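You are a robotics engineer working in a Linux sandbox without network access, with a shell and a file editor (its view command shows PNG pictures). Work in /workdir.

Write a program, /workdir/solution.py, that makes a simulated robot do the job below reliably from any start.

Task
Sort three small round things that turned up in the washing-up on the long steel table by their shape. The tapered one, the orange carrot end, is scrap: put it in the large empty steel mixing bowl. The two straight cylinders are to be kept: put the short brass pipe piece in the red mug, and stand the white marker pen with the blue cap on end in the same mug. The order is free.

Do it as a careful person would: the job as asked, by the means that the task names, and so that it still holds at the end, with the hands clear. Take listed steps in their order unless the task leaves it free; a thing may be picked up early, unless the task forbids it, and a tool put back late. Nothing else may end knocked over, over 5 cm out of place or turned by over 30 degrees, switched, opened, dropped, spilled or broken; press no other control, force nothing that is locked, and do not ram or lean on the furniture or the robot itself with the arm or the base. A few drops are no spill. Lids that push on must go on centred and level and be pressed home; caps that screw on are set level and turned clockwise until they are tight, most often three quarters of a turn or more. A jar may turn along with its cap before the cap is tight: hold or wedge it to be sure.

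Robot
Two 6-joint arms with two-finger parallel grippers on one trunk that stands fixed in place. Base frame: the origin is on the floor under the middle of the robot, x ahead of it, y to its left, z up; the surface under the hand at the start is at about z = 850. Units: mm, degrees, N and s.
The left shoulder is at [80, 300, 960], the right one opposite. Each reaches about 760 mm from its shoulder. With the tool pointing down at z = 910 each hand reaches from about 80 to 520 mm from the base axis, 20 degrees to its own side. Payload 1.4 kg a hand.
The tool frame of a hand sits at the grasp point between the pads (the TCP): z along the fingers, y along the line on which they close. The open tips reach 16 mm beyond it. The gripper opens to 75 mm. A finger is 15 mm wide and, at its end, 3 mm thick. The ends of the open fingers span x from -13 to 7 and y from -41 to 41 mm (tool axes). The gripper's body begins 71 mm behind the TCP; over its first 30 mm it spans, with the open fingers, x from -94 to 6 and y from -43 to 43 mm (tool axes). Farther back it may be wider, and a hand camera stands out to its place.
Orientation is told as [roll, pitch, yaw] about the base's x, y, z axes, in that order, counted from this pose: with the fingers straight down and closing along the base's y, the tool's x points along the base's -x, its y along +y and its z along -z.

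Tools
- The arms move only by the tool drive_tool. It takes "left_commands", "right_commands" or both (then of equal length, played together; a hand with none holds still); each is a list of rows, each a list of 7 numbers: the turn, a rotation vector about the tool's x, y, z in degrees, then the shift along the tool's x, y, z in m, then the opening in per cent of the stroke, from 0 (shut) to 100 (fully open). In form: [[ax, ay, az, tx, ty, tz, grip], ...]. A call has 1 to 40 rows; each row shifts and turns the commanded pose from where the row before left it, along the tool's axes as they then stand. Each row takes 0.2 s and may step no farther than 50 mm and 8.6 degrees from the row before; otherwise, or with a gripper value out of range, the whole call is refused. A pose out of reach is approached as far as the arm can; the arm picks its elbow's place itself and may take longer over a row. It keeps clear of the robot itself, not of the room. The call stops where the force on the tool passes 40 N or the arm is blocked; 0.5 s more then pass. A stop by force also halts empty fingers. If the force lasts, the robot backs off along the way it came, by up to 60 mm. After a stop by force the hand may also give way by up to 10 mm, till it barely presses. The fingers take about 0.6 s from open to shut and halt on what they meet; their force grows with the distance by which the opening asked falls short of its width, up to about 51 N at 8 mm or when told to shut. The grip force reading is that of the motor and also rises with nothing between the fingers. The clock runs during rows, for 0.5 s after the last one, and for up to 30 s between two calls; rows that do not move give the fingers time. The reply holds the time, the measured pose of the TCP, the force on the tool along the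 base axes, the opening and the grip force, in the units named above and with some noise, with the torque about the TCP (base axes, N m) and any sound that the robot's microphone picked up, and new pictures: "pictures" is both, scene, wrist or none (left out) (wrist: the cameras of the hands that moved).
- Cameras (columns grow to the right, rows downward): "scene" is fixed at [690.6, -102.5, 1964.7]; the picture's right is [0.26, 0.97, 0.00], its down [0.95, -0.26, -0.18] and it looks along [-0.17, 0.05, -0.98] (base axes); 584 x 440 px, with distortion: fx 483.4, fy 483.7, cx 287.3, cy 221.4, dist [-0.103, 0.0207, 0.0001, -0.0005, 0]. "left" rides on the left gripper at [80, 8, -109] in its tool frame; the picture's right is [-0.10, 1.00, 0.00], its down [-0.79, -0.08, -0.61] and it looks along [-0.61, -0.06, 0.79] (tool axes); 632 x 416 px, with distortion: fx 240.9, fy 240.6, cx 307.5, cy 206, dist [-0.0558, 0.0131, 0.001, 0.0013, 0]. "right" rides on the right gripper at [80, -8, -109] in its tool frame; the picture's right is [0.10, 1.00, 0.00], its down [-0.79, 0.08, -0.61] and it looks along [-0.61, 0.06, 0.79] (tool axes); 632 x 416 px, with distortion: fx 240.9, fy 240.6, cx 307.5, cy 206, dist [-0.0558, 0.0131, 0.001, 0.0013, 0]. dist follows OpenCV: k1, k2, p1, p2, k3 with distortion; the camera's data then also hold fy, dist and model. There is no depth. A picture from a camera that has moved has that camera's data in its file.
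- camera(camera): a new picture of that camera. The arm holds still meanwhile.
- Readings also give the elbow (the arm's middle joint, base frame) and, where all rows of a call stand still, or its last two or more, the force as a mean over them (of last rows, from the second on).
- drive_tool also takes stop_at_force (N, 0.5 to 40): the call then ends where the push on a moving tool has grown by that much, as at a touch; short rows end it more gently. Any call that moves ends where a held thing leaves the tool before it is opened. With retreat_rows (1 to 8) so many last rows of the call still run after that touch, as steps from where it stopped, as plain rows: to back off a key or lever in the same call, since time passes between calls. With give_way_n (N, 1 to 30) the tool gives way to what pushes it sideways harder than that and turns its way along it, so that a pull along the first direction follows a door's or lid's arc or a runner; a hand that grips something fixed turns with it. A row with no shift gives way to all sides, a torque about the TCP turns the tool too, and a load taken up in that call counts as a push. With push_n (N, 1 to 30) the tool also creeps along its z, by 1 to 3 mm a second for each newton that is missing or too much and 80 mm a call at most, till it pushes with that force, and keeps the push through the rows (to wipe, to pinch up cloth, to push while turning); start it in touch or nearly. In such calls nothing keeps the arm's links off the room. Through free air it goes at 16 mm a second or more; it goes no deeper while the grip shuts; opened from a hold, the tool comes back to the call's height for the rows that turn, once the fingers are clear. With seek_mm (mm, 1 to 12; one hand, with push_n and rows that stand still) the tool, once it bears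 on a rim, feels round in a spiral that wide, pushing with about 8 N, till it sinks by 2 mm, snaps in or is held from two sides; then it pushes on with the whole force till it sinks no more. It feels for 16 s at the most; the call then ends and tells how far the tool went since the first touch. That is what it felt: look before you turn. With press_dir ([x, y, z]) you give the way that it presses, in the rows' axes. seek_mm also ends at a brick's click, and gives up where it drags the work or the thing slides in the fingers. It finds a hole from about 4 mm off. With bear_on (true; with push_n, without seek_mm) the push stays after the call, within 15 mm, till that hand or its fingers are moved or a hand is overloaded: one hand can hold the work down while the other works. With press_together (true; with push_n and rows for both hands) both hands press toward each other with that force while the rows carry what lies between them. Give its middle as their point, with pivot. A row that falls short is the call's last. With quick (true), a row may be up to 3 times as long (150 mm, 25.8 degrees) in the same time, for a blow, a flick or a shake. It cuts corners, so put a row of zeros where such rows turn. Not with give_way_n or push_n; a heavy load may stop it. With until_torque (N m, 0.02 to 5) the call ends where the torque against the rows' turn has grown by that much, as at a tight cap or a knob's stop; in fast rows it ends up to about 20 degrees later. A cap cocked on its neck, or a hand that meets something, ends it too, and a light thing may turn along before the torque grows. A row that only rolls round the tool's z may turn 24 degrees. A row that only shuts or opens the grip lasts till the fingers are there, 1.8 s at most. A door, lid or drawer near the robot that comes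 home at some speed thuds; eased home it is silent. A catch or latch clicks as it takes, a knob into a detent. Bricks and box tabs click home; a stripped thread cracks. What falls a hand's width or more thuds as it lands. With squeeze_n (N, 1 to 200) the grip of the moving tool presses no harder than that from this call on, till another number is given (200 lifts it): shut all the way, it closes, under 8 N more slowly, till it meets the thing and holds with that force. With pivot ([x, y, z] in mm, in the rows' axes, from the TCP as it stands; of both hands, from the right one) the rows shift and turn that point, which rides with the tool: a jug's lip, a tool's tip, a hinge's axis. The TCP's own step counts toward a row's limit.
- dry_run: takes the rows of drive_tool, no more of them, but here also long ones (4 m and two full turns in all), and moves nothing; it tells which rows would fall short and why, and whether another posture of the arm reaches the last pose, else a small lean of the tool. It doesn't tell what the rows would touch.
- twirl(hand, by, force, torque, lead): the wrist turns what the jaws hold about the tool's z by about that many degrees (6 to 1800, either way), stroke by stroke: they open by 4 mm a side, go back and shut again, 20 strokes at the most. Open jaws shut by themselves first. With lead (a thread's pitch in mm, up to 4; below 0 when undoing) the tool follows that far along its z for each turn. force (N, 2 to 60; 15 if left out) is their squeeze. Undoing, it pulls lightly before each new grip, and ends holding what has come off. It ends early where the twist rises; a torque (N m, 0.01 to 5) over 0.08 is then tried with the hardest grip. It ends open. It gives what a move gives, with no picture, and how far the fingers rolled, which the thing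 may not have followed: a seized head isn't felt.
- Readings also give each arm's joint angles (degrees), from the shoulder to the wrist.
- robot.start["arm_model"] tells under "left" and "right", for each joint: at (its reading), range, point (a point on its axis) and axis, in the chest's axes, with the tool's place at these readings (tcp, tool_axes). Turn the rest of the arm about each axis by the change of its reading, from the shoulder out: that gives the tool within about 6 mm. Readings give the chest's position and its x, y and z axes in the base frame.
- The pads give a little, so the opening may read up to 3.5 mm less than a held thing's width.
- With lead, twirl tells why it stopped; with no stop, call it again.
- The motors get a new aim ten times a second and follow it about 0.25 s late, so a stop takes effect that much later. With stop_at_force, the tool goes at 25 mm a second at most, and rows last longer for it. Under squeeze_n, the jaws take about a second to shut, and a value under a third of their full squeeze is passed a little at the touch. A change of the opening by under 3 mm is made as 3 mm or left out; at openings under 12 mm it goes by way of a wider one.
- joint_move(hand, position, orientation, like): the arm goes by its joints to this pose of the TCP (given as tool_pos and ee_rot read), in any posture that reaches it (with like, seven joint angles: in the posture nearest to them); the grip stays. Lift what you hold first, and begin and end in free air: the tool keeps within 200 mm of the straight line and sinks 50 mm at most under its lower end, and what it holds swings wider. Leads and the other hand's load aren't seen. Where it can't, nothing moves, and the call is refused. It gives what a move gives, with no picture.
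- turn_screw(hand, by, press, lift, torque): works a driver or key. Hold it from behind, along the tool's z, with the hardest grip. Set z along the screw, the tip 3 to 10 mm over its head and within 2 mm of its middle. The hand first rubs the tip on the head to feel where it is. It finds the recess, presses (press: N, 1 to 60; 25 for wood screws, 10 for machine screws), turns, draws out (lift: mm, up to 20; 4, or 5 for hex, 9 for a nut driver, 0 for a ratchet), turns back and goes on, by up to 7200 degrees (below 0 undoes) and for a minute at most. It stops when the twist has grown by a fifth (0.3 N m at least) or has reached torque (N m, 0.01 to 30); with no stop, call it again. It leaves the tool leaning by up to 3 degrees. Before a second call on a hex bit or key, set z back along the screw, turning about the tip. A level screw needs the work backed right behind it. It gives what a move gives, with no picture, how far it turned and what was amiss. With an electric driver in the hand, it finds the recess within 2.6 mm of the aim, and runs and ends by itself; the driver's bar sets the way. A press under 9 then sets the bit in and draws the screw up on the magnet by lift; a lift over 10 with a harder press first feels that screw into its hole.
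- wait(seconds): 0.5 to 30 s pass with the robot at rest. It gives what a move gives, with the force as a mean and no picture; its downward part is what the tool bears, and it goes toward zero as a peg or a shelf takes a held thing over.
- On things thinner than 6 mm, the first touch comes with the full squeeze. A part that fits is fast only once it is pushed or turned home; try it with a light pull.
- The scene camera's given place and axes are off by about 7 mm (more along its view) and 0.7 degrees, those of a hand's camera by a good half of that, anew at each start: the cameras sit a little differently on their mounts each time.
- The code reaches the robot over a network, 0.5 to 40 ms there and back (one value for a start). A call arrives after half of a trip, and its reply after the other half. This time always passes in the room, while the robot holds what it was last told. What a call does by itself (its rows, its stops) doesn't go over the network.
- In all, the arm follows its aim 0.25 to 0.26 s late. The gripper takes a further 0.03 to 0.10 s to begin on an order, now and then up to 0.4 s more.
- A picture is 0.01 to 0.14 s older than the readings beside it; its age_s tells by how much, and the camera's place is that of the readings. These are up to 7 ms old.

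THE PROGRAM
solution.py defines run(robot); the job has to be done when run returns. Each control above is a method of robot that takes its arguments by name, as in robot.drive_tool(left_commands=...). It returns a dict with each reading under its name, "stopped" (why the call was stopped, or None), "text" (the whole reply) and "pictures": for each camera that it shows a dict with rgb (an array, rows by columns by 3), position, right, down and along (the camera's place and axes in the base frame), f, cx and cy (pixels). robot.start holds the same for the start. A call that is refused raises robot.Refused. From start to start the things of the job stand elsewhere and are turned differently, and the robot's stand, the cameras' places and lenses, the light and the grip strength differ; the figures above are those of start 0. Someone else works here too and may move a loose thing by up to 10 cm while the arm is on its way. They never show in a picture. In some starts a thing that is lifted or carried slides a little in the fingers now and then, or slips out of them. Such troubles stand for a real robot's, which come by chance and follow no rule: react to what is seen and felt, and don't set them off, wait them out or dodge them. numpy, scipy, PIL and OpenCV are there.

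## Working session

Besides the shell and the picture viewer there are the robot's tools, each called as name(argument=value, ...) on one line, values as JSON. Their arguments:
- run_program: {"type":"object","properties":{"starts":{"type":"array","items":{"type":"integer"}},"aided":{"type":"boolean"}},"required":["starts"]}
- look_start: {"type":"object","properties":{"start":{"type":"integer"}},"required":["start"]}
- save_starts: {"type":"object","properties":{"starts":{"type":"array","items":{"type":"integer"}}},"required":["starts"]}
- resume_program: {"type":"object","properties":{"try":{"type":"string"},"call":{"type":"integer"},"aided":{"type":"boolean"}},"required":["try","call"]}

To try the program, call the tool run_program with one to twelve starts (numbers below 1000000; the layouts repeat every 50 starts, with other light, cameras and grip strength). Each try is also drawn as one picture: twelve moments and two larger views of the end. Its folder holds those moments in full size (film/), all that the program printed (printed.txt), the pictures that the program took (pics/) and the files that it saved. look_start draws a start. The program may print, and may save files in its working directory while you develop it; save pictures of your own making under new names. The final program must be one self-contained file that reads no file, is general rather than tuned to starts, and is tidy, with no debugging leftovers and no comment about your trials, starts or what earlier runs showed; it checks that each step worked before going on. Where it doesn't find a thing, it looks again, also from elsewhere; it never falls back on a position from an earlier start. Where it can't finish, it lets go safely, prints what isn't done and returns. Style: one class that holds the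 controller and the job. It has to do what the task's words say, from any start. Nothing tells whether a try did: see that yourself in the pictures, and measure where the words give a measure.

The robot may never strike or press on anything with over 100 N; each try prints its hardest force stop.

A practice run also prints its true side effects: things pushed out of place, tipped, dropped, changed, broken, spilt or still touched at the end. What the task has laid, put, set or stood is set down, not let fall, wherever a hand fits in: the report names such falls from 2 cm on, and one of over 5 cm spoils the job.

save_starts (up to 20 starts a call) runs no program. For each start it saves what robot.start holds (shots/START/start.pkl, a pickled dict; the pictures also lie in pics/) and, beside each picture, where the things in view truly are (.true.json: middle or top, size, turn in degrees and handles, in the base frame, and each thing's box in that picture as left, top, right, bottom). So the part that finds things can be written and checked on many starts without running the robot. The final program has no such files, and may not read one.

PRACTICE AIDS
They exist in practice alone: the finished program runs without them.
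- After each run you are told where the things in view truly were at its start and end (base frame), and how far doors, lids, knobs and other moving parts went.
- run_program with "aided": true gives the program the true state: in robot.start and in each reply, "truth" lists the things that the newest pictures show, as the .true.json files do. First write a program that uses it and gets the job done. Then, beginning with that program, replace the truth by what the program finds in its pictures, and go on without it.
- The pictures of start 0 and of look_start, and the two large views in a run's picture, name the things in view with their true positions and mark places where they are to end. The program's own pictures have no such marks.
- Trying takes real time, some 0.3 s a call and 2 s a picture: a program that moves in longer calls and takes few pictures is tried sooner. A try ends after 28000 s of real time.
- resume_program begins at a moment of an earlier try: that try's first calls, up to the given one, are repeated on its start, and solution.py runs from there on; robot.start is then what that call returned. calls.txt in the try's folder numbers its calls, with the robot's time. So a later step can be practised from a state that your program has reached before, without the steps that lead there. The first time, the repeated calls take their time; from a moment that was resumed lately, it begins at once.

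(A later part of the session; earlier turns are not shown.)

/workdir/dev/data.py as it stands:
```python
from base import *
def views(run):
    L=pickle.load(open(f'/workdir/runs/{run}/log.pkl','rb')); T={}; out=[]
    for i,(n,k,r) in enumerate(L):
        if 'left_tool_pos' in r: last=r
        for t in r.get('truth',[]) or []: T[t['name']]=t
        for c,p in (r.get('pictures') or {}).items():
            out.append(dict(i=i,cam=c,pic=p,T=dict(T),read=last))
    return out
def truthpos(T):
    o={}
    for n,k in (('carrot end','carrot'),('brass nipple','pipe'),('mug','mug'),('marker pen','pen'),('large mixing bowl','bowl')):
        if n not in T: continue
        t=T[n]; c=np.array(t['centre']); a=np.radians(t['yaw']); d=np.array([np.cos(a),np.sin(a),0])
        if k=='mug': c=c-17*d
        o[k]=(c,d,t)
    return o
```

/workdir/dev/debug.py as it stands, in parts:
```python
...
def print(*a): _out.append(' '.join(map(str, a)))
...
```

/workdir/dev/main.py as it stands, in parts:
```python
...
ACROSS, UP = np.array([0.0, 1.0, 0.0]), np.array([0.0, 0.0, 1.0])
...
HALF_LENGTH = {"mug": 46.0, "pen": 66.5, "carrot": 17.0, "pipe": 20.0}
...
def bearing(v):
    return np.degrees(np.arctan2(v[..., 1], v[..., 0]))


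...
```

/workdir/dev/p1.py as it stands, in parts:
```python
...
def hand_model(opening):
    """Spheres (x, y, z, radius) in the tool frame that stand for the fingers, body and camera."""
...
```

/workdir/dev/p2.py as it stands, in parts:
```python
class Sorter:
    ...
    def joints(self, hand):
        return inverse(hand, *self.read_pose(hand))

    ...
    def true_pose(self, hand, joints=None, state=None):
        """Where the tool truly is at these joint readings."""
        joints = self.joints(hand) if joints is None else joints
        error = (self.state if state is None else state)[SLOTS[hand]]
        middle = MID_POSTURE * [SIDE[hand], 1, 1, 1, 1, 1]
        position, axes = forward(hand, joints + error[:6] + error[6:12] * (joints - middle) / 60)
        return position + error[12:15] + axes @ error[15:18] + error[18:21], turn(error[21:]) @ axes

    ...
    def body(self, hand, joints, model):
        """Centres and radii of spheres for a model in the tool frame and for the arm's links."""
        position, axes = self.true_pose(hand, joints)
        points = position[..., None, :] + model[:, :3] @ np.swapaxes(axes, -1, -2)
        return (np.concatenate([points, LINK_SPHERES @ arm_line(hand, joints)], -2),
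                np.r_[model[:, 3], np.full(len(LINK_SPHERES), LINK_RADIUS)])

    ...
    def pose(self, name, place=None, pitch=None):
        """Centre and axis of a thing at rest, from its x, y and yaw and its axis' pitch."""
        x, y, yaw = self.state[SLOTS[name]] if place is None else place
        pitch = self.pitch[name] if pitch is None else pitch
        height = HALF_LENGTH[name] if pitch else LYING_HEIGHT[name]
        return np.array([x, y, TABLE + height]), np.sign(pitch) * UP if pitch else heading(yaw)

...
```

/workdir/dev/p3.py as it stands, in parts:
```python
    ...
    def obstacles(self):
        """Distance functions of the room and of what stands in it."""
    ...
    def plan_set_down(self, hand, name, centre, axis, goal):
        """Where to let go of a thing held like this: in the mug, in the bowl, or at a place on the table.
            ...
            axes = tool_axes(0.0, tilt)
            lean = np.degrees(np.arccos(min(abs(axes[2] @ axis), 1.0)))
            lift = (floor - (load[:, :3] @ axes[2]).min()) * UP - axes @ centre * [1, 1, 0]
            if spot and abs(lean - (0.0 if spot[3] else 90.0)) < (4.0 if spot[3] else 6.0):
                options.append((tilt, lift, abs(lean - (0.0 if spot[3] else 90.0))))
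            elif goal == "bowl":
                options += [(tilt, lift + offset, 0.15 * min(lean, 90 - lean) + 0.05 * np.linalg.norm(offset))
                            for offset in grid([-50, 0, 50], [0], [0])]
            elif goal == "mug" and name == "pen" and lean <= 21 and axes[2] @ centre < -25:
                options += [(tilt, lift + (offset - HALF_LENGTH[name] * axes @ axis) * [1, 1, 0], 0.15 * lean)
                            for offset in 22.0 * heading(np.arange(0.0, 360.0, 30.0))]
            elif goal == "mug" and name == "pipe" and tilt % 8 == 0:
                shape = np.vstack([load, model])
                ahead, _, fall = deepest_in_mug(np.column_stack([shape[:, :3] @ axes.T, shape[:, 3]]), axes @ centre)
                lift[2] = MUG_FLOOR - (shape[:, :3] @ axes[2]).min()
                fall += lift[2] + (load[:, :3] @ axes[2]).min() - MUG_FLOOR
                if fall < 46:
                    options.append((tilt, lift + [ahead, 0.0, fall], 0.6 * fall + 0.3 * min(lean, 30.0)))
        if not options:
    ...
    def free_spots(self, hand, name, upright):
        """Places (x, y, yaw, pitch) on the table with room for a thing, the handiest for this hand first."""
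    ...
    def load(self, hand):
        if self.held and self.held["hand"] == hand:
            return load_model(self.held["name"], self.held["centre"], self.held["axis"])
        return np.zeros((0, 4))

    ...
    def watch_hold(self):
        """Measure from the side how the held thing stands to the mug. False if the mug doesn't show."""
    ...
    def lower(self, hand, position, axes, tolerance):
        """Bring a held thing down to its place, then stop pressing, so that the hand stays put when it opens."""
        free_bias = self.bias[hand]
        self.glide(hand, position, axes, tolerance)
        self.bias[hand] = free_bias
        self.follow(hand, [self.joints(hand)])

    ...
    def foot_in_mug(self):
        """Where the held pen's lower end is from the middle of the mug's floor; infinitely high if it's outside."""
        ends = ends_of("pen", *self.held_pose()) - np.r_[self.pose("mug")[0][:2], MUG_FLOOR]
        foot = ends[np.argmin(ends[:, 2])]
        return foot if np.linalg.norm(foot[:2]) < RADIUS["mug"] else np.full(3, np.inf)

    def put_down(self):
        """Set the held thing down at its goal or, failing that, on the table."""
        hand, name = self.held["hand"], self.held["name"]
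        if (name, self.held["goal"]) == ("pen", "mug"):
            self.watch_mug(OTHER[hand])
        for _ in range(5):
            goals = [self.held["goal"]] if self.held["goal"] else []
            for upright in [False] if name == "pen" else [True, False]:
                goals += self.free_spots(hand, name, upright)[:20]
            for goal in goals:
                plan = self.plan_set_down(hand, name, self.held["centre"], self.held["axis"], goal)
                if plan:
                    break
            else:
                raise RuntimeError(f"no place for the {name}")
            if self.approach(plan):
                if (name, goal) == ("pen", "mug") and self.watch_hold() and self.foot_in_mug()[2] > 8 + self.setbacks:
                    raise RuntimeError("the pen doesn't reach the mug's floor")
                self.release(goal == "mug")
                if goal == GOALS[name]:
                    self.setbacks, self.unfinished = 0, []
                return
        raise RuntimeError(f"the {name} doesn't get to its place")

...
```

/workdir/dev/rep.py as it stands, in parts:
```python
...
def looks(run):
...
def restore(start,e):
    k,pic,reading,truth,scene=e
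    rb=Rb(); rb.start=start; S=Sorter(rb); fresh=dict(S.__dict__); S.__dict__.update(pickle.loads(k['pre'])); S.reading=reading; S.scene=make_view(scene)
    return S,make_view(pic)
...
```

```bash
cd /workdir/dev; grep -n "def " p2.py; sed -n '/def measure_hold/,/^    def [a-z_]*(self.*):$/p' p2.py | head -70; sed -n '/def look_into_mug/,$p' p2.py | head -60
```

```text
4:    def __init__(self, robot):
33:    def read_pose(self, hand):
37:    def joints(self, hand):
40:    def opening(self, hand):
43:    def true_pose(self, hand, joints=None, state=None):
51:    def joints_for(self, hand, position, axes):
61:    def body(self, hand, joints, model):
68:    def bound_arm_error(self, hand):
77:    def picture(self, eye):
80:    def camera(self, eye, view, state=None):
90:    def calibrate_mount(self, hand):
110:    def pose(self, name, place=None, pitch=None):
117:    def holds(self, name):
120:    def held_pose(self):
124:    def behind_crates(self, camera, points):
130:    def unhidden(self, eye, view, camera, name, edges):
163:    def fit(self, eye, view, layout, start, prior, covariance, indices=None, reaches=(3.0, 2.0), shift=0.0):
187:            def residual(guess):
198:    def fit_state(self, eye, view, names, prior, **options):
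199:        def layout(state):
206:    def possible(self, name, eye, spots, slack=0.0):
217:    def guesses(self, name, eye, view, camera):
242:    def search(self, name, eye, view):
264:    def match(self, name, eye, view, pose, radius):
272:    def filling(self, name, eye, view):
281:    def place_anew(self, name, place, pitch):
287:    def age(self, eye):
301:    def look(self, eye, wanted=(), view=None):
338:    def measure_hold(self, eye, view):
349:        def hold(x):
354:        def layout(x):
358:        def best_shift(x):
362:        def attempt(start, spread):
382:    def find_bowl(self):
396:    def find_front(self):
411:    def find_handle(self):
424:    def look_into_mug(self):
    def measure_hold(self, eye, view):
        """Measure how the held thing sits between the fingers.

        The hand's own camera lies in the plane in which the thing can swing, so there a swing counts only on
        clear evidence. The other hand's camera sees it from the side.
        """
        name, own = self.held["name"], eye == self.held["hand"]
        centre, axis = self.held["grasp"] if own else (self.held["centre"], self.held["axis"])
        (position, axes), camera = self.true_pose(self.held["hand"]), self.camera(eye, view)
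        pivot, normal = centre + (PAD - centre) @ axis * axis, np.cross(axis, ACROSS)

        def hold(x):
            slip, aside, dip, swing, skew = x
            turned = turn(swing * ACROSS + skew * normal)
            return pivot + turned @ (centre - pivot + slip * axis + dip * normal) + aside * ACROSS, turned @ axis

        def layout(x):
            middle, direction = hold(x)
            return camera, {name: (position + axes @ middle, axes @ direction)}

        def best_shift(x):
            edges = self.unhidden(eye, view, camera, name, outline(camera, name, *layout(x)[1][name]))
            return slide(view, camera, edges, 7.0)

        def attempt(start, spread):
            x, _, support = self.fit(eye, view, layout, start, start, np.diag(np.square(spread)),
                                     reaches=(4.0, 3.0, 2.0), shift=best_shift(start)[0])
            return support[name], hold(x)

        loose = [4.0, 2.0, 2.0, 6.0, 1.0] if own else [5.0, 1.0, 6.0, 6.0, 0.5]
        spread, enough, lead = ([3.0, 2.0, 1.5, 0.6, 1.0], 0.45, 0.25) if own else (loose, 0.8, 0.05)
        support, pose = max((attempt(np.array([slip, 0.0, 0.0, 0.0, 0.0]), spread)
                             for slip in ((0.0, -5.0, 5.0) if own else (0.0,))), key=lambda result: result[0])
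        if support < enough:
            starts = grid(np.arange(-20, 21, 5), [0], [-5, 0, 5], np.arange(-48, 49, 8), [0])
            scores = [best_shift(x)[1] - 0.001 * np.abs(x).sum() for x in starts]
            other_support, other = attempt(starts[np.argmax(scores)], loose)
            if other_support > max(support + lead, 0.55):
                support, pose, self.held["grasp"] = other_support, other, other
        if support > 0.42:
            self.held["centre"], self.held["axis"] = pose
            if not own:
                self.held["grasp"] = pose

    def find_bowl(self):
    def look_into_mug(self):
        """What shows inside the mug's rim in the last scene picture, and how far off its axis.

        Brass has more green than blue even in the red light there. A standing pipe's top is a ring round a dark hole.
        """
        camera, middle = self.camera("scene", self.scene), self.pose("mug")[0]
        spots = grid(np.arange(-30.0, 31.0), np.arange(-30.0, 31.0), [0.0])
        apart, shown = np.linalg.norm(spots, axis=1), {}
        mouth = middle + spots[apart < 30.5] + HALF_LENGTH["mug"] * UP
        if self.behind_crates(camera, mouth).any():
            return shown
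        pixels = project(camera, mouth)
        rgb = sample(self.scene["rgb"], pixels[None])[0]
        brass = (rgb[:, 1] - rgb[:, 2]) / (rgb[:, 0] + 30)
        pen = np.maximum(likeness(rgb, "white"), likeness(rgb, "blue") * ramp(np.ptp(rgb, axis=1), 15, 35)).sum()
        if np.percentile(brass, 96) > 0.085:
            tops = np.r_[middle[:2], MUG_FLOOR + 2 * HALF_LENGTH["pipe"]] + spots[apart < 21, None]
            ring, hole = (np.log(sample(self.scene["rgb"], project(camera, tops + rings([(0, radius)])))[..., 1] + 5)
                          for radius in (9.0, 3.5))
            contrast = np.percentile(ring, 25, axis=1) - hole.mean(1)
            patch = back_project(camera, pixels[brass > np.percentile(brass, 92)].mean(0), MUG_FLOOR + 25.0)
            shown["pipe"] = (tops[np.argmax(contrast), 0] if contrast.max() > 0.95 else patch[0])[:2] - middle[:2]
        if pen > 30:
            shown["pen"] = np.zeros(2)
        return {name: spot for name, spot in shown.items() if name in self.taken}
```

```bash
cd /workdir/dev; cat /tmp/v4.py; cat rep.py; grep -nE "^\[(19[0-9]|2[01][0-9])\]|SIDE" ../runs/037_start81/out.txt | head -24 | cut -c1-190
```

```text
import sys
args=sys.argv[1:]; sys.argv=['x']
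exec(open('rep.py').read().split("if __name__")[0])
start,E=looks(args[0]); ims=[]
for i in map(int,args[1:]):
    e=E[i]; k=e[0]; S,view=restore(start,e); r=S.look(k['eye'],k['wanted'],view); cam=S.camera(k['eye'],view)
    print(i,k['eye'],{n:(e[3][n]['centre'],e[3][n].get('tilt'),e[3][n].get('foot_top_z')) for n in ('mug','brass nipple','marker pen') if n in e[3]})
    if S.held and k['eye']!=S.held['hand'] and k['eye']!='scene': S.measure_hold(k['eye'],view)
    u=project(cam,S.pose('mug')[0]+40*UP); w=60 if k['eye']=='scene' else 130
    im=overlay(S,k['eye'],view,480/w,(u[0]-w/2,u[1]-w*.6,w,w*1.2),{S.held['name']:S.held_pose()} if S.held and k['eye']!=S.held['hand'] else {}) if k['eye']!='scene' else cv2.resize(view['rgb'][int(u[1]-36):int(u[1]+36),int(u[0]-30):int(u[0]+30),::-1].astype(np.uint8),None,fx=8,fy=8,interpolation=cv2.INTER_CUBIC)
    cv2.putText(im,str(i),(5,20),0,.7,(0,255,255),2); ims.append(im)
mont(ims,4)
import pickle,sys,numpy as np
exec(open('main.py').read())
np.set_printoptions(precision=1,suppress=True,linewidth=200)
class Rb: pass
def looks(run):
    L=pickle.load(open(f'../runs/{run}/log.pkl','rb')); n=-1; out={}; scene=None
    for name,k,r in L:
        if name=='look': out[n]=(k,pic.get(k['eye']),reading,truth,scene); continue
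        n+=1
        if 'left_tool_pos' in r: reading=r
        if r.get('pictures'):
            pic=r['pictures']; truth={t['name']:t for t in r.get('truth') or []}; scene=pic.get('scene',scene)
    return L[0][2],out
def restore(start,e):
    k,pic,reading,truth,scene=e
    rb=Rb(); rb.start=start; S=Sorter(rb); fresh=dict(S.__dict__); S.__dict__.update(pickle.loads(k['pre'])); S.reading=reading; S.scene=make_view(scene)
    return S,make_view(pic)
def overlay(S,eye,view,sc=3,box=None,extra={}):
    im=cv2.resize(view['rgb'].clip(0,255).astype(np.uint8)[...,::-1],None,fx=sc,fy=sc,interpolation=cv2.INTER_CUBIC); cam=S.camera(eye,view)
    poses={n:S.pose(n) for n in S.pitch}
    poses.update(extra)
    if S.held and S.held['hand']==eye:
        m=S.mount[eye]; n=S.held['name']
        for col,pts,o in S.unhidden(eye,view,m,n,outline(m,n,S.held['centre'],S.held['axis'])):
            for u in project(m,pts): cv2.circle(im,tuple(((u+.5)*sc).astype(int)),1,(0,0,255),-1)
    for n,p in poses.items():
        for col,pts,o in S.unhidden(eye,view,cam,n,outline(cam,n,*p)):
            for u in project(cam,pts): cv2.circle(im,tuple(((u+.5)*sc).astype(int)),1,(0,255,0),-1)
    if box is not None: x,y,w,h=[int(v*sc) for v in box]; im=im[max(y,0):max(y,0)+h,max(x,0):max(x,0)+w]
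    return im
def mont(ims,cols):
    H=max(i.shape[0] for i in ims); W=max(i.shape[1] for i in ims); out=np.zeros((H*(-(-len(ims)//cols)),W*cols,3),np.uint8)
    for i,m in enumerate(ims): out[i//cols*H:i//cols*H+m.shape[0],i%cols*W:i%cols*W+m.shape[1]]=m
    cv2.imwrite('m1.png',out)
if __name__=='__main__':
    ims=[]; cache_={}
    for a in sys.argv[1:]:
        if '_' in a: run=a; start,E=looks(run); continue
        S,view=restore(start,E[int(a)]); k=E[int(a)][0]; r=S.look(k['eye'],k['wanted'],view); print(a,r,S.held and {x:S.held.get(x) for x in('centre','axis','support')})
        if k['eye']=='scene':
            u=project(S.camera('scene',view),S.pose('mug')[0] if 'mug' in S.pitch else np.array([S.front+100,50,850.])); im=overlay(S,'scene',view,4,(u[0]-70,u[1]-60,140,120))
        else: im=overlay(S,k['eye'],view,1.2,(140,60,330,350))
        cv2.putText(im,a,(5,20),0,.7,(0,255,255),2); ims.append(im)
    mont(ims,3)
101:[190] t=396 look right gone=[] unsure=[] mug[-0.4 -3.9] | held c=[44.7 -1.3 17.4] ax=[97.9 -1.5 20.5] op=16.8 err=[ 6.4 -1.6  1.6] true=[529. 400. 896.] (0.4s)
102:[190] APPROACH left mug-> sc=8.1 p=[581.  132.6 970.3] az=-6 tilt=76 way=[ 22.8  10.2 105. ] q=[-22.  21. 114. -32.  16.  -4.] op=None yaw=0.0 stroke=None
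104:[194] t=414 look left gone=[] unsure=[] | held c=[44.3 -0.8 16.7] ax=[97.9 -0.6 20.5] op=16.8 err=[-4.   0.8 -8.3] true=[ 613.  140. 1035.] (0.3s)
105:[195] t=414 look right gone=[] unsure=[] mug[-0.6 -3.7] | held c=[44.3 -0.8 16.7] ax=[97.9 -0.6 20.5] op=16.8 err=[-4.   0.9 -8.3] true=[ 613.  140. 1035.] (0.3s)
106:    SIDE c=[38.6 -0.7 17.6] ax=[97.8 -0.5 20.9] foot=[  1.5   0.4 108.5] relerr=[-1.1  4.5 -3. ] (0.0s)
107:[198] t=417 look left gone=[] unsure=[] | held c=[44.3 -0.8 17.1] ax=[97.9 -0.6 20.5] op=16.8 err=[-4.7 -1.1 -9.7] true=[ 601.  137. 1002.] (0.3s)
108:[199] t=417 look right gone=[] unsure=[] mug[-0.7 -3.4] | held c=[44.3 -0.8 17.1] ax=[97.9 -0.6 20.5] op=16.8 err=[-4.8 -1.  -9.7] true=[ 601.  137. 1002.] (0.3s)
109:    SIDE c=[40.8 -0.8 18.8] ax=[97.7 -0.6 21.2] foot=[-10.6  -4.7  71.7] relerr=[-1.5  2.2 -6.8] (2.1s)
110:[203] t=424 look left gone=[] unsure=['mug'] | held c=[44.2 -0.8 17.7] ax=[97.8 -0.6 20.9] op=16.8 err=[ -4.7  -1.6 -12.3] true=[590. 133. 986.] (0.4s)
111:[204] t=424 look right gone=[] unsure=[] mug[-0.9 -2.2] | held c=[44.2 -0.8 17.7] ax=[97.8 -0.6 20.9] op=16.8 err=[ -4.7  -1.6 -12.3] true=[590. 133. 986.] (0.3s)
112:    SIDE c=[40.8 -0.7 19.4] ax=[97.7 -0.5 21.3] foot=[-20.4  -9.8  53.1] relerr=[-1.4  0.4 -9.4] (2.0s)
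114:[209] t=431 look right gone=[] unsure=[] mug[-0.  -2.2] | held c=[40.8 -0.7 19.4] ax=[97.7 -0.5 21.3] op=16.8 err=[ -2.5  -2.2 -10.8] true=[590. 132. 940.] (0.3s)
115:    SIDE c=[30.3 -0.7 17.8] ax=[97.5 -0.5 22.2] foot=[-18.4 -11.7  16.3] relerr=[-1.6  0.  -0.2] (1.9s)
117:[216] opening right 75 -> 74.9 f=0.1
118:[217] t=443 look right gone=[] unsure=[] mug[ 0.8 -2.1] | held c=[30.3 -0.7 17.8] ax=[97.5 -0.5 22.2] op=16.8 err=[0.2 1.2 4.4] true=[ 610.  140. 1034.] (0.4s)
119:[218] t=443 look scene gone=[] unsure=[] carrot[-5.2 -4.1] mug[ 0.1 -2.7] | held c=[30.3 -0.7 17.8] ax=[97.5 -0.5 22.2] op=16.8 err=[0.2 1.2 4.4] true=[ 610.  140. 1034.] (0.3s)
120:[219] opening right 75 -> 74.9 f=0.0
126:    SIDE c=[37.  -0.3 20.7] ax=[97.5 -0.2 22. ] foot=[ 2.3  1.8 96.8] relerr=[ 0.7  3.3 -4.8] (2.0s)
132:    SIDE c=[37.  -0.7 19.9] ax=[97.8  0.1 20.8] foot=[ -1.9  -1.9 104.5] relerr=[ 0.4  2.7 -5. ] (0.0s)
135:    SIDE c=[38.1 -0.7 20.1] ax=[97.7  0.3 21.4] foot=[13.1  3.7 75.2] relerr=[ 0.8  1.9 -6.4] (0.0s)
138:    SIDE c=[41.1 -0.8 20.8] ax=[97.7  0.5 21.5] foot=[23.1  6.1 48.8] relerr=[ 1.1  2.4 -9.8] (0.0s)
151:    SIDE c=[42.6 -0.8 22.8] ax=[97.8  0.3 21. ] foot=[-1.1  1.8 99.7] relerr=[ 1.3  3.3 -3.9] (0.0s)
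154:    SIDE c=[43.  -0.7 23.3] ax=[97.7  0.  21.5] foot=[-10.3   6.9  75.3] relerr=[ 1.4  3.6 -5.3] (1.8s)
157:    SIDE c=[43.6 -0.7 23.8] ax=[97.6 -0.2 21.6] foot=[-17.9  10.3  52.8] relerr=[ 1.4  3.8 -7.7] (1.8s)
```

```bash
cd /workdir/dev; sed -n 124,205p p2.py; sed -n 287,337p p2.py
```

```text
    def behind_crates(self, camera, points):
        """Which points the crates hide from a camera high above them."""
        rays = camera["position"] - points
        x, y, _ = (points + rays * (PARCEL_TOP - points[:, 2:]) / rays[:, 2:] - [self.front, self.bowl[1], 0.0]).T
        return (x > FREE_DEPTH) & (y > CRATE_SPAN[0]) & (y < CRATE_SPAN[1])

    def unhidden(self, eye, view, camera, name, edges):
        """The stretches of a thing's outline that are in the picture, hidden by nothing known and not in shadow."""
        holder = self.held["hand"] if self.holds(name) else None
        blockers = [gap for key, gap in self.obstacles().items() if key not in (name, "table", "surroundings")]
        if self.held and not holder:
            load, size = self.held_pose(), self.held["name"]
            blockers.append(lambda points: cylinder_gap(points, *load, HALF_LENGTH[size], RADIUS[size]))
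        arms = [self.body(hand, self.joints(hand), hand_model(self.opening(hand))) for hand in HANDS if hand != eye]
        result = []
        for colour, points, outward in edges:
            keep = in_picture(view["rgb"], project(camera, points))
            length = np.linalg.norm(camera["position"] - points, axis=1)[:, None, None]
            sight = unit(camera["position"] - points)[:, None]
            along = np.minimum(length, 320.0) * np.linspace(0.02, 0.95, 70)[:, None]
            doubt = 0.5 + (0.0 if eye == "scene" else 0.04) * along[..., 0]
            for gap in blockers:
                keep &= (gap(points[:, None] + sight * along) > doubt).all(1)
            for spheres, radii in arms:
                offset = spheres - points[:, None]
                nearest = np.clip((offset * sight).sum(-1, keepdims=True), 0.0, length) * sight
                keep &= (np.linalg.norm(offset - nearest, axis=-1) - radii).min(1) > 8.0
            if eye == "scene":
                keep &= ~self.behind_crates(camera, points)
            else:
                mount = self.mount[eye]
                in_tool = (points - camera["position"]) @ camera["axes"] @ mount["axes"].T + mount["position"]
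                keep &= ~behind_hand(mount["position"], in_tool, self.opening(eye) + 2 * (holder == eye))
                if holder == eye and colour == "white":
                    keep &= np.linalg.norm(in_tool - PAD, axis=1) > 28.0
            if keep.any():
                result.append((colour, points[keep], outward[keep]))
        return result

    def fit(self, eye, view, layout, start, prior, covariance, indices=None, reaches=(3.0, 2.0), shift=0.0):
        """Fit outlines to a picture. layout(x) gives the camera and each thing's centre and axis.

        Returns x, its covariance, and for each thing the share of its outline that lies on edges.
        """
        x, updated, support = start, covariance, {}
        for reach in reaches:
            camera, poses = layout(x)
            marks, weights = [], []
            for name, (centre, axis) in poses.items():
                hits = []
                for colour, points, outward in self.unhidden(eye, view, camera, name,
                                                             outline(camera, name, centre, axis)):
                    pixels = project(camera, points) + shift
                    offset, clear = find_edges(view, colour, pixels, outward, reach)
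                    along = (points - centre) @ axis
                    marks.append((name, along[:, None], points - centre - along[:, None] * axis,
                                  pixels + offset[:, None] * outward, outward))
                    weights.append(clear / 4)
                    hits.append(ramp(clear, 0.05, 0.3) * ramp(np.abs(offset), 1.8, 0.8))
                support[name] = np.concatenate(hits).mean() if hits else 0.0
            if not marks:
                break

            def residual(guess):
                lens, places = layout(guess)
                return np.concatenate([
                    ((project(lens, places[key][0] + along * places[key][1] + radial) - target) * outward).sum(1)
                    for key, along, radial, target, outward in marks])

            tolerance = max(0.3 * reach, np.linalg.norm(shift))
            x, updated = adjust(residual, np.concatenate(weights), x, prior, covariance, indices, tolerance)
            shift = 0.0
        return x, updated, support

    def fit_state(self, eye, view, names, prior, **options):
        def layout(state):
            return self.camera(eye, view, state), {name: self.pose(name, state[SLOTS[name]]) for name in names}

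        indices = np.concatenate([SLOTS[key] for key in [eye, *names]])
        self.state, self.covariance, support = self.fit(eye, view, layout, self.state, *prior, indices, **options)
        return support

    def age(self, eye):
        """Let the filter forget what may have changed since the last look."""
        for name in SHAPES:
            self.covariance[SLOTS[name], SLOTS[name]] += 0.3
        if eye == "scene":
            return
        joints, slots = self.joints(eye), SLOTS[eye][18:]
        keep = np.exp(-np.abs(joints - self.last_look.get(eye, joints)).sum() / 50 - 0.05)
        self.last_look[eye] = joints
        self.state[slots] *= keep
        self.covariance[slots, :] *= keep
        self.covariance[:, slots] *= keep
        self.covariance[slots, slots] += (1 - keep ** 2) * ARM_SPREAD[18:] ** 2

    def look(self, eye, wanted=(), view=None):
        """Take a picture and update the filter. Returns the things seen, those gone, and those it is unsure of.

        Wanted things are also searched for afresh, in case they have moved or fallen over. A thing is unsure
        where its colour shows in its place but its edges don't.
        """
        view = view or self.picture(eye)
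        self.age(eye)
        prior, seen, gone, unsure = (self.state.copy(), self.covariance.copy()), [], [], []
        for name in [name for name in SHAPES if name in self.pitch]:
            slope = jacobian(lambda x: project(self.camera(eye, view, x), self.pose(name, x[SLOTS[name]])[0]),
                             self.state, np.r_[SLOTS[eye], SLOTS[name]])[1]
            spread = np.sqrt(np.linalg.eigvalsh(slope @ self.covariance @ slope.T)[-1])
            share, score, shift = self.match(name, eye, view, self.pose(name), min(3 * spread + 4, 60.0))
            if share > 0.25 and score > MATCHED:
                seen.append(name)
                self.fit_state(eye, view, [name], (self.state, self.covariance), reaches=(4.0,), shift=shift)
            elif share > 0.6:
                gone.append(name)
        support = self.fit_state(eye, view, seen, prior, reaches=(3.0, 2.0, 2.0))
        doubtful = [name for name in seen if support[name] < 0.35]
        if doubtful:
            seen, gone = [name for name in seen if name not in doubtful], gone + doubtful
            self.state = prior[0].copy() if not seen else self.state
            self.fit_state(eye, view, seen, prior, reaches=(3.0, 2.0))
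        for name in [name for name in SHAPES if name in gone or name in wanted]:
            found, to_beat = self.search(name, eye, view), support[name] + 0.12 if name in seen else 0.0
            if name in self.pitch and name not in seen and self.filling(name, eye, view) > 0.5:
                unsure, to_beat = unsure + [name], 0.62
            if found and found[0] > to_beat:
                self.place_anew(name, *found[1:])
                self.fit_state(eye, view, [name], (self.state, self.covariance))
                seen.append(name)
        if self.held and self.held["hand"] == eye:
            self.measure_hold(eye, view)
        return set(seen), set(gone) - set(seen + unsure), set(unsure) - set(seen)
```

```bash
cd /workdir/dev; cat build.sh; cat > /tmp/b157.py <<'E'
import sys
sys.argv=['x']
exec(open('rep.py').read().split("if __name__")[0])
start,E=looks('037_start157')
S,view=restore(start,E[223])
print('bowl',S.bowl,'front',S.front,'mug',S.pose('mug')[0], 'truth', {k:v['centre'] for k,v in E[223][3].items()})
L=pickle.load(open('../runs/037_start157/log.pkl','rb')); L=[l for l in L if l[0]!='look']
for i in range(221,231):
    r=L[i][2]
    if 'right_tool_pos' not in r: continue
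    S.reading=r; q=S.joints('right'); pts,rad=S.body('right',q,hand_model(17.))
    g={k:(d(pts)-rad) for k,d in S.obstacles().items()}
    print(i,L[i][0],S.true_pose('right')[0],q.round(),r['right_ft_force'],{k:(round(v.min()),int(v.argmin())) for k,v in g.items()}, len(pts))
k=g['bowl'].argmin(); print(pts[k],rad[k])
E
PYTHONPATH=.:$PYTHONPATH python3 /tmp/b157.py; sed -n '/^def hand_model/,/^def /p' p1.py; sed -n 61,68p p2.py; ls ../runs/037_start157 ../runs/037_start157/film
```

```text
#!/bin/bash
cd /workdir/dev; (cat p1.py; cat p2.py p3.py) > main.py
if [ "$1" = final ]; then cp main.py ../solution.py; else cat main.py debug.py > ../solution.py; fi
python3 -c "import ast;ast.parse(open('../solution.py').read())"; wc -l ../solution.py
bowl [ 556. -330.] front 452.129873021644 mug [630.4 -41.5 896. ] truth {'carrot end': [560.0, -328.0, 871.0], 'large mixing bowl': [558.0, -325.0, 908.0], 'brass nipple': [627.0, -39.0, 871.0], 'mug': [614.0, -30.0, 896.0], 'marker pen': [637.0, -11.0, 1031.0], 'shallow crate': [860.0, 95.0, 892.0], 'brass stand': [762.0, -245.0, 970.0], 'brown paper parcel': [860.0, 55.0, 1241.0], 'sanitiser spray trigger': [513.0, 570.0, 1075.0], 'sanitiser spray': [550.0, 570.0, 985.0], 'table spoon': [926.0, -319.0, 982.0], 'table fork': [864.0, -363.0, 1004.0]}
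221 drive_tool [ 634.9  -10.2 1070.4] [13. 64. 27.  6. 70. -8.] [4.0, 0.8, 0.4] {'table': (123, 155), 'surroundings': (31, 142), 'bowl': (19, 155), 'mug': (47, 155), 'carrot': (209, 155), 'handle': (91, 155)} 163
224 drive_tool [ 638.6  -16.  1055. ] [13. 63. 31.  2. 70. -8.] [7.0, 1.8, 1.3] {'table': (108, 155), 'surroundings': (27, 122), 'bowl': (6, 155), 'mug': (40, 155), 'carrot': (198, 155), 'handle': (89, 155)} 163
225 drive_tool [ 641.   -17.9 1046.6] [13. 64. 34. -3. 71. -8.] [-4.9, 1.8, 2.7] {'table': (98, 155), 'surroundings': (24, 142), 'bowl': (3, 155), 'mug': (35, 155), 'carrot': (195, 155), 'handle': (88, 155)} 163
226 drive_tool [ 641.3  -18.  1046.4] [13. 64. 34. -3. 71. -8.] [-1.4, 2.4, 3.6] {'table': (98, 155), 'surroundings': (24, 142), 'bowl': (3, 155), 'mug': (35, 155), 'carrot': (194, 155), 'handle': (88, 155)} 163
227 drive_tool [ 641.5  -18.1 1046.2] [13. 64. 34. -4. 71. -8.] [-2.7, 1.3, 3.5] {'table': (97, 155), 'surroundings': (24, 142), 'bowl': (3, 155), 'mug': (34, 155), 'carrot': (194, 155), 'handle': (88, 155)} 163
228 drive_tool [ 637.6  -18.1 1048.5] [ 13.  62.  35.   0.  71. -10.] [-0.3, 0.2, -0.6] {'table': (101, 155), 'surroundings': (28, 142), 'bowl': (2, 155), 'mug': (38, 155), 'carrot': (194, 155), 'handle': (89, 155)} 163
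229 drive_tool [ 633.5  -19.1 1061. ] [13. 62. 32.  5. 70. -8.] [-1.7, -0.1, -1.4] {'table': (115, 154), 'surroundings': (30, 122), 'bowl': (7, 155), 'mug': (48, 154), 'carrot': (197, 155), 'handle': (93, 155)} 163
230 drive_tool [ 633.5  -19.2 1061.1] [13. 62. 32.  5. 70. -8.] [-2.2, 0.0, -1.1] {'table': (115, 154), 'surroundings': (30, 122), 'bowl': (7, 155), 'mug': (48, 154), 'carrot': (197, 155), 'handle': (93, 155)} 163
[ 611.  -130.9  986.4] 21.0
def hand_model(opening):
    """Spheres (x, y, z, radius) in the tool frame that stand for the fingers, body and camera."""
    edges = np.vstack([resample(FINGER_FRONT, 4.0), resample(FINGER_BACK, 5.0)])
    outer = np.vstack([edges, [[-4, 0], [-8, -14], [-8, -30], [-22, -22], [-22, -40], [-42, -45]]])
    inner = edges[edges[:, 1] > -20][::2]
    finger = np.vstack([np.column_stack([outer[:, 0], np.interp(outer[:, 1], *FINGER_THICKNESS), outer[:, 1]]),
                        np.column_stack([inner[:, 0], np.zeros(len(inner)), inner[:, 1]])]) + [0, opening / 2, 0]
    fingers = np.vstack([finger, finger * [1, -1, 1]])
    width = max(32.0, opening / 2 + 14)
    plate = grid(np.linspace(-82, -3, 5), np.linspace(-width, width, 5), [-70], [14])
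    motor = grid([-44], [0], [-105, -135, -165], [38])
    camera = [[0, 0, -110, 12], [22, 0, -110, 12], [44, 0, -110, 12], [62, 0, -110, 14], [80, -8, -110, 21],
              [80, 8, -110, 21]]
    return np.vstack([np.column_stack([fingers, np.zeros(len(fingers))]), plate, motor, camera])


def load_model(name, centre, axis):
    def body(self, hand, joints, model):
        """Centres and radii of spheres for a model in the tool frame and for the arm's links."""
        position, axes = self.true_pose(hand, joints)
        points = position[..., None, :] + model[:, :3] @ np.swapaxes(axes, -1, -2)
        return (np.concatenate([points, LINK_SPHERES @ arm_line(hand, joints)], -2),
                np.r_[model[:, 3], np.full(len(LINK_SPHERES), LINK_RADIUS)])

    def bound_arm_error(self, hand):
../runs/037_start157:
calls.txt
film
film.png
log.pkl
out.txt
pics
printed.txt
solution.py

../runs/037_start157/film:
00_0s.png
01_35s.png
02_91s.png
03_135s.png
04_182s.png
05_253s.png
06_306s.png
07_411s.png
08_503s.png
09_577s.png
10_641s.png
11_684s.png
```

```bash
cd /workdir/dev; for i in 1 2 3; do cp p$i.py p$i.v9; done
python3 - <<'E'
s=open('p3.py').read()
def rep(a,b):
    global s
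    assert s.count(a)==1,a
    s=s.replace(a,b)
rep('''            elif goal == "mug" and name == "pen" and lean <= 21 and axes[2] @ centre < -25:
                options += [(tilt, lift + (offset - HALF_LENGTH[name] * axes @ axis) * [1, 1, 0], 0.15 * lean)
''','''            elif goal == "mug" and name == "pen" and lean <= 25 and axes[2] @ centre < -25:
                cost = 0.15 * lean + max(lean - 17.0, 0.0)
                options += [(tilt, lift + (offset - HALF_LENGTH[name] * axes @ axis) * [1, 1, 0], cost)
''')
rep('''    def put_down(self):''','''    def seat_pen(self, hand, axes):
        """Check from the side that the held pen stands on the mug's floor. If it doesn't, go a little lower once."""
        def hangs():
            return self.watch_hold() and self.foot_in_mug()[2] > 8 + self.setbacks

        if hangs():
            self.lower(hand, self.true_pose(hand)[0] - 10.0 * UP, axes, 4.0)
            if hangs():
                raise RuntimeError("the pen doesn't reach the mug's floor")

    def put_down(self):''')
rep('''                if (name, goal) == ("pen", "mug") and self.watch_hold() and self.foot_in_mug()[2] > 8 + self.setbacks:
                    raise RuntimeError("the pen doesn't reach the mug's floor")
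''','''                if (name, goal) == ("pen", "mug"):
                    self.seat_pen(hand, plan["axes"])
''')
rep('''self.free_spots(hand, name, upright)[:20]''','''self.free_spots(hand, name, upright)[:20 if upright else 120]''')
open('p3.py','w').write(s)
E
./build.sh
cat > /tmp/c157.py <<'E'
import sys,time
sys.argv=['x']
exec(open('rep.py').read().split("if __name__")[0])
start,E=looks('037_start157')
S,view=restore(start,E[236])
h=S.held
t=time.time(); p=S.plan_set_down('right','pen',h['centre'],h['axis'],'mug'); print(p and (p['score'],p['position'],bearing(p['axes'][:,1])-90),time.time()-t)
sp=S.free_spots('right','pen',False); print(len(sp))
t=time.time()
for i,g in enumerate(sp[:120]):
    p=S.plan_set_down('right','pen',h['centre'],h['axis'],g)
    if p: print(i,np.array(g),p['score'],time.time()-t); break
E
PYTHONPATH=.:$PYTHONPATH python3 /tmp/c157.py
(ls ../shots | sort -n | head -48 | xargs -P 4 -n 6 python3 tplan.py > /tmp/plan10.txt 2>&1); grep -c . /tmp/plan10.txt; grep -c FAIL /tmp/plan10.txt; grep -o "| pen [lr] sc=[-0-9]* az=[-0-9]* t=[-0-9]*[^|]*" /tmp/plan10.txt | cut -c1-80 | head -50
```

```text
1791 ../solution.py
(np.float64(-5.013957564368273), array([640.1, -34. , 960.3]), np.float64(-35.99999999999999)) 0.017508745193481445
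474
44 [492.1 -50.   67.5   0. ] 7.87515396466825 0.16904354095458984
48
0
| pen l sc=12 az=-251 t=-12 y0.0 / sc=12 az=12 t=76 1s
| pen l sc=17 az=-246 t=-18 y0.0 / sc=16 az=-42 t=68 1s
| pen l sc=18 az=-249 t=-12 y0.0 / sc=18 az=6 t=76 1s
| pen l sc=24 az=-57 t=12 y0.0 / sc=16 az=-36 t=88 2s
| pen l sc=18 az=-245 t=-18 y0.0 / sc=17 az=-24 t=68 1s
| pen l sc=14 az=-145 t=-24 y0.0 / sc=18 az=-30 t=64 1s
| pen l sc=23 az=-96 t=-12 y0.0 / sc=16 az=6 t=76 1s
| pen r sc=18 az=-216 t=-18 y0.0 / sc=17 az=24 t=68 2s
| pen l sc=13 az=-256 t=-30 y0.0 / sc=12 az=-48 t=68 1s
| pen l sc=25 az=-96 t=-12 y0.0 / sc=18 az=6 t=76 2s
| pen l sc=16 az=-243 t=-24 y0.0 / sc=14 az=-6 t=68 1s
| pen l sc=25 az=-120 t=-12 y0.0 / sc=18 az=6 t=76 1s
| pen l sc=10 az=-248 t=-24 y0.0 / sc=18 az=-48 t=64 1s
| pen l sc=20 az=-250 t=-12 y0.0 / sc=18 az=-42 t=76 1s
| pen l sc=25 az=-72 t=6 y0.0 / sc=17 az=6 t=88 2s
| pen l sc=19 az=-122 t=-24 y0.0 / sc=18 az=-54 t=64 1s
| pen l sc=25 az=-264 t=-12 y0.0 / sc=18 az=6 t=76 1s
| pen l sc=23 az=86 t=-12 y0.0 / sc=18 az=-66 t=76 2s
| pen l sc=16 az=-133 t=-12 y0.0 / sc=18 az=-36 t=76 1s
| pen l sc=16 az=-129 t=-18 y0.0 / sc=15 az=-30 t=68 1s
| pen l sc=18 az=-113 t=-12 y0.0 / sc=18 az=6 t=76 1s
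| pen l sc=25 az=-96 t=-12 y0.0 / sc=18 az=6 t=76 2s
| pen l sc=19 az=-262 t=-12 y0.0 / sc=18 az=6 t=76 1s
| pen l sc=25 az=-255 t=-12 y0.0 / sc=18 az=6 t=76 2s
| pen l sc=21 az=-115 t=-12 y0.0 / sc=18 az=12 t=76 1s
| pen l sc=22 az=-131 t=-12 y0.0 / sc=18 az=6 t=76 1s
| pen l sc=23 az=-254 t=-12 y0.0 / sc=18 az=-42 t=76 2s
| pen l sc=23 az=-254 t=-12 y0.0 / sc=18 az=6 t=76 2s
| pen l sc=23 az=-106 t=-12 y0.0 / sc=18 az=-36 t=76 1s
| pen l sc=7 az=-255 t=-30 y0.0 / sc=15 az=-24 t=60 1s
| pen l sc=23 az=-106 t=-12 y0.0 / sc=18 az=-42 t=76 2s
| pen l sc=25 az=-96 t=-12 y0.0 / sc=18 az=6 t=76 2s
| pen l sc=19 az=-262 t=-12 y0.0 / sc=18 az=6 t=76 1s
| pen l sc=17 az=-246 t=-18 y0.0 / sc=16 az=-42 t=68 1s
| pen l sc=18 az=-112 t=-30 y0.0 / sc=13 az=-54 t=64 1s
| pen l sc=21 az=-256 t=-12 y0.0 / sc=18 az=6 t=76 1s
| pen l sc=23 az=-96 t=-12 y0.0 / sc=16 az=6 t=76 1s
| pen l sc=24 az=-51 t=12 y0.0 / sc=16 az=-54 t=88 2s
| pen l sc=23 az=-96 t=-12 y0.0 / sc=16 az=0 t=76 2s
| pen l sc=23 az=-106 t=-12 y0.0 / sc=18 az=-36 t=76 1s
| pen l sc=18 az=-244 t=-24 y0.0 / sc=18 az=-54 t=64 1s
| pen l sc=24 az=-57 t=12 y0.0 / sc=16 az=-36 t=88 1s
| pen l sc=23 az=-118 t=-12 y0.0 / sc=18 az=6 t=76 1s
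| pen l sc=25 az=-264 t=-12 y0.0 / sc=18 az=6 t=76 1s
| pen l sc=16 az=-133 t=-12 y0.0 / sc=18 az=-36 t=76 0s
| pen r sc=18 az=-216 t=-18 y0.0 / sc=17 az=24 t=68 1s
| pen l sc=25 az=-120 t=-12 y0.0 / sc=18 az=6 t=76 1s
| pen l sc=23 az=86 t=-12 y0.0 / sc=18 az=-66 t=76 1s
```

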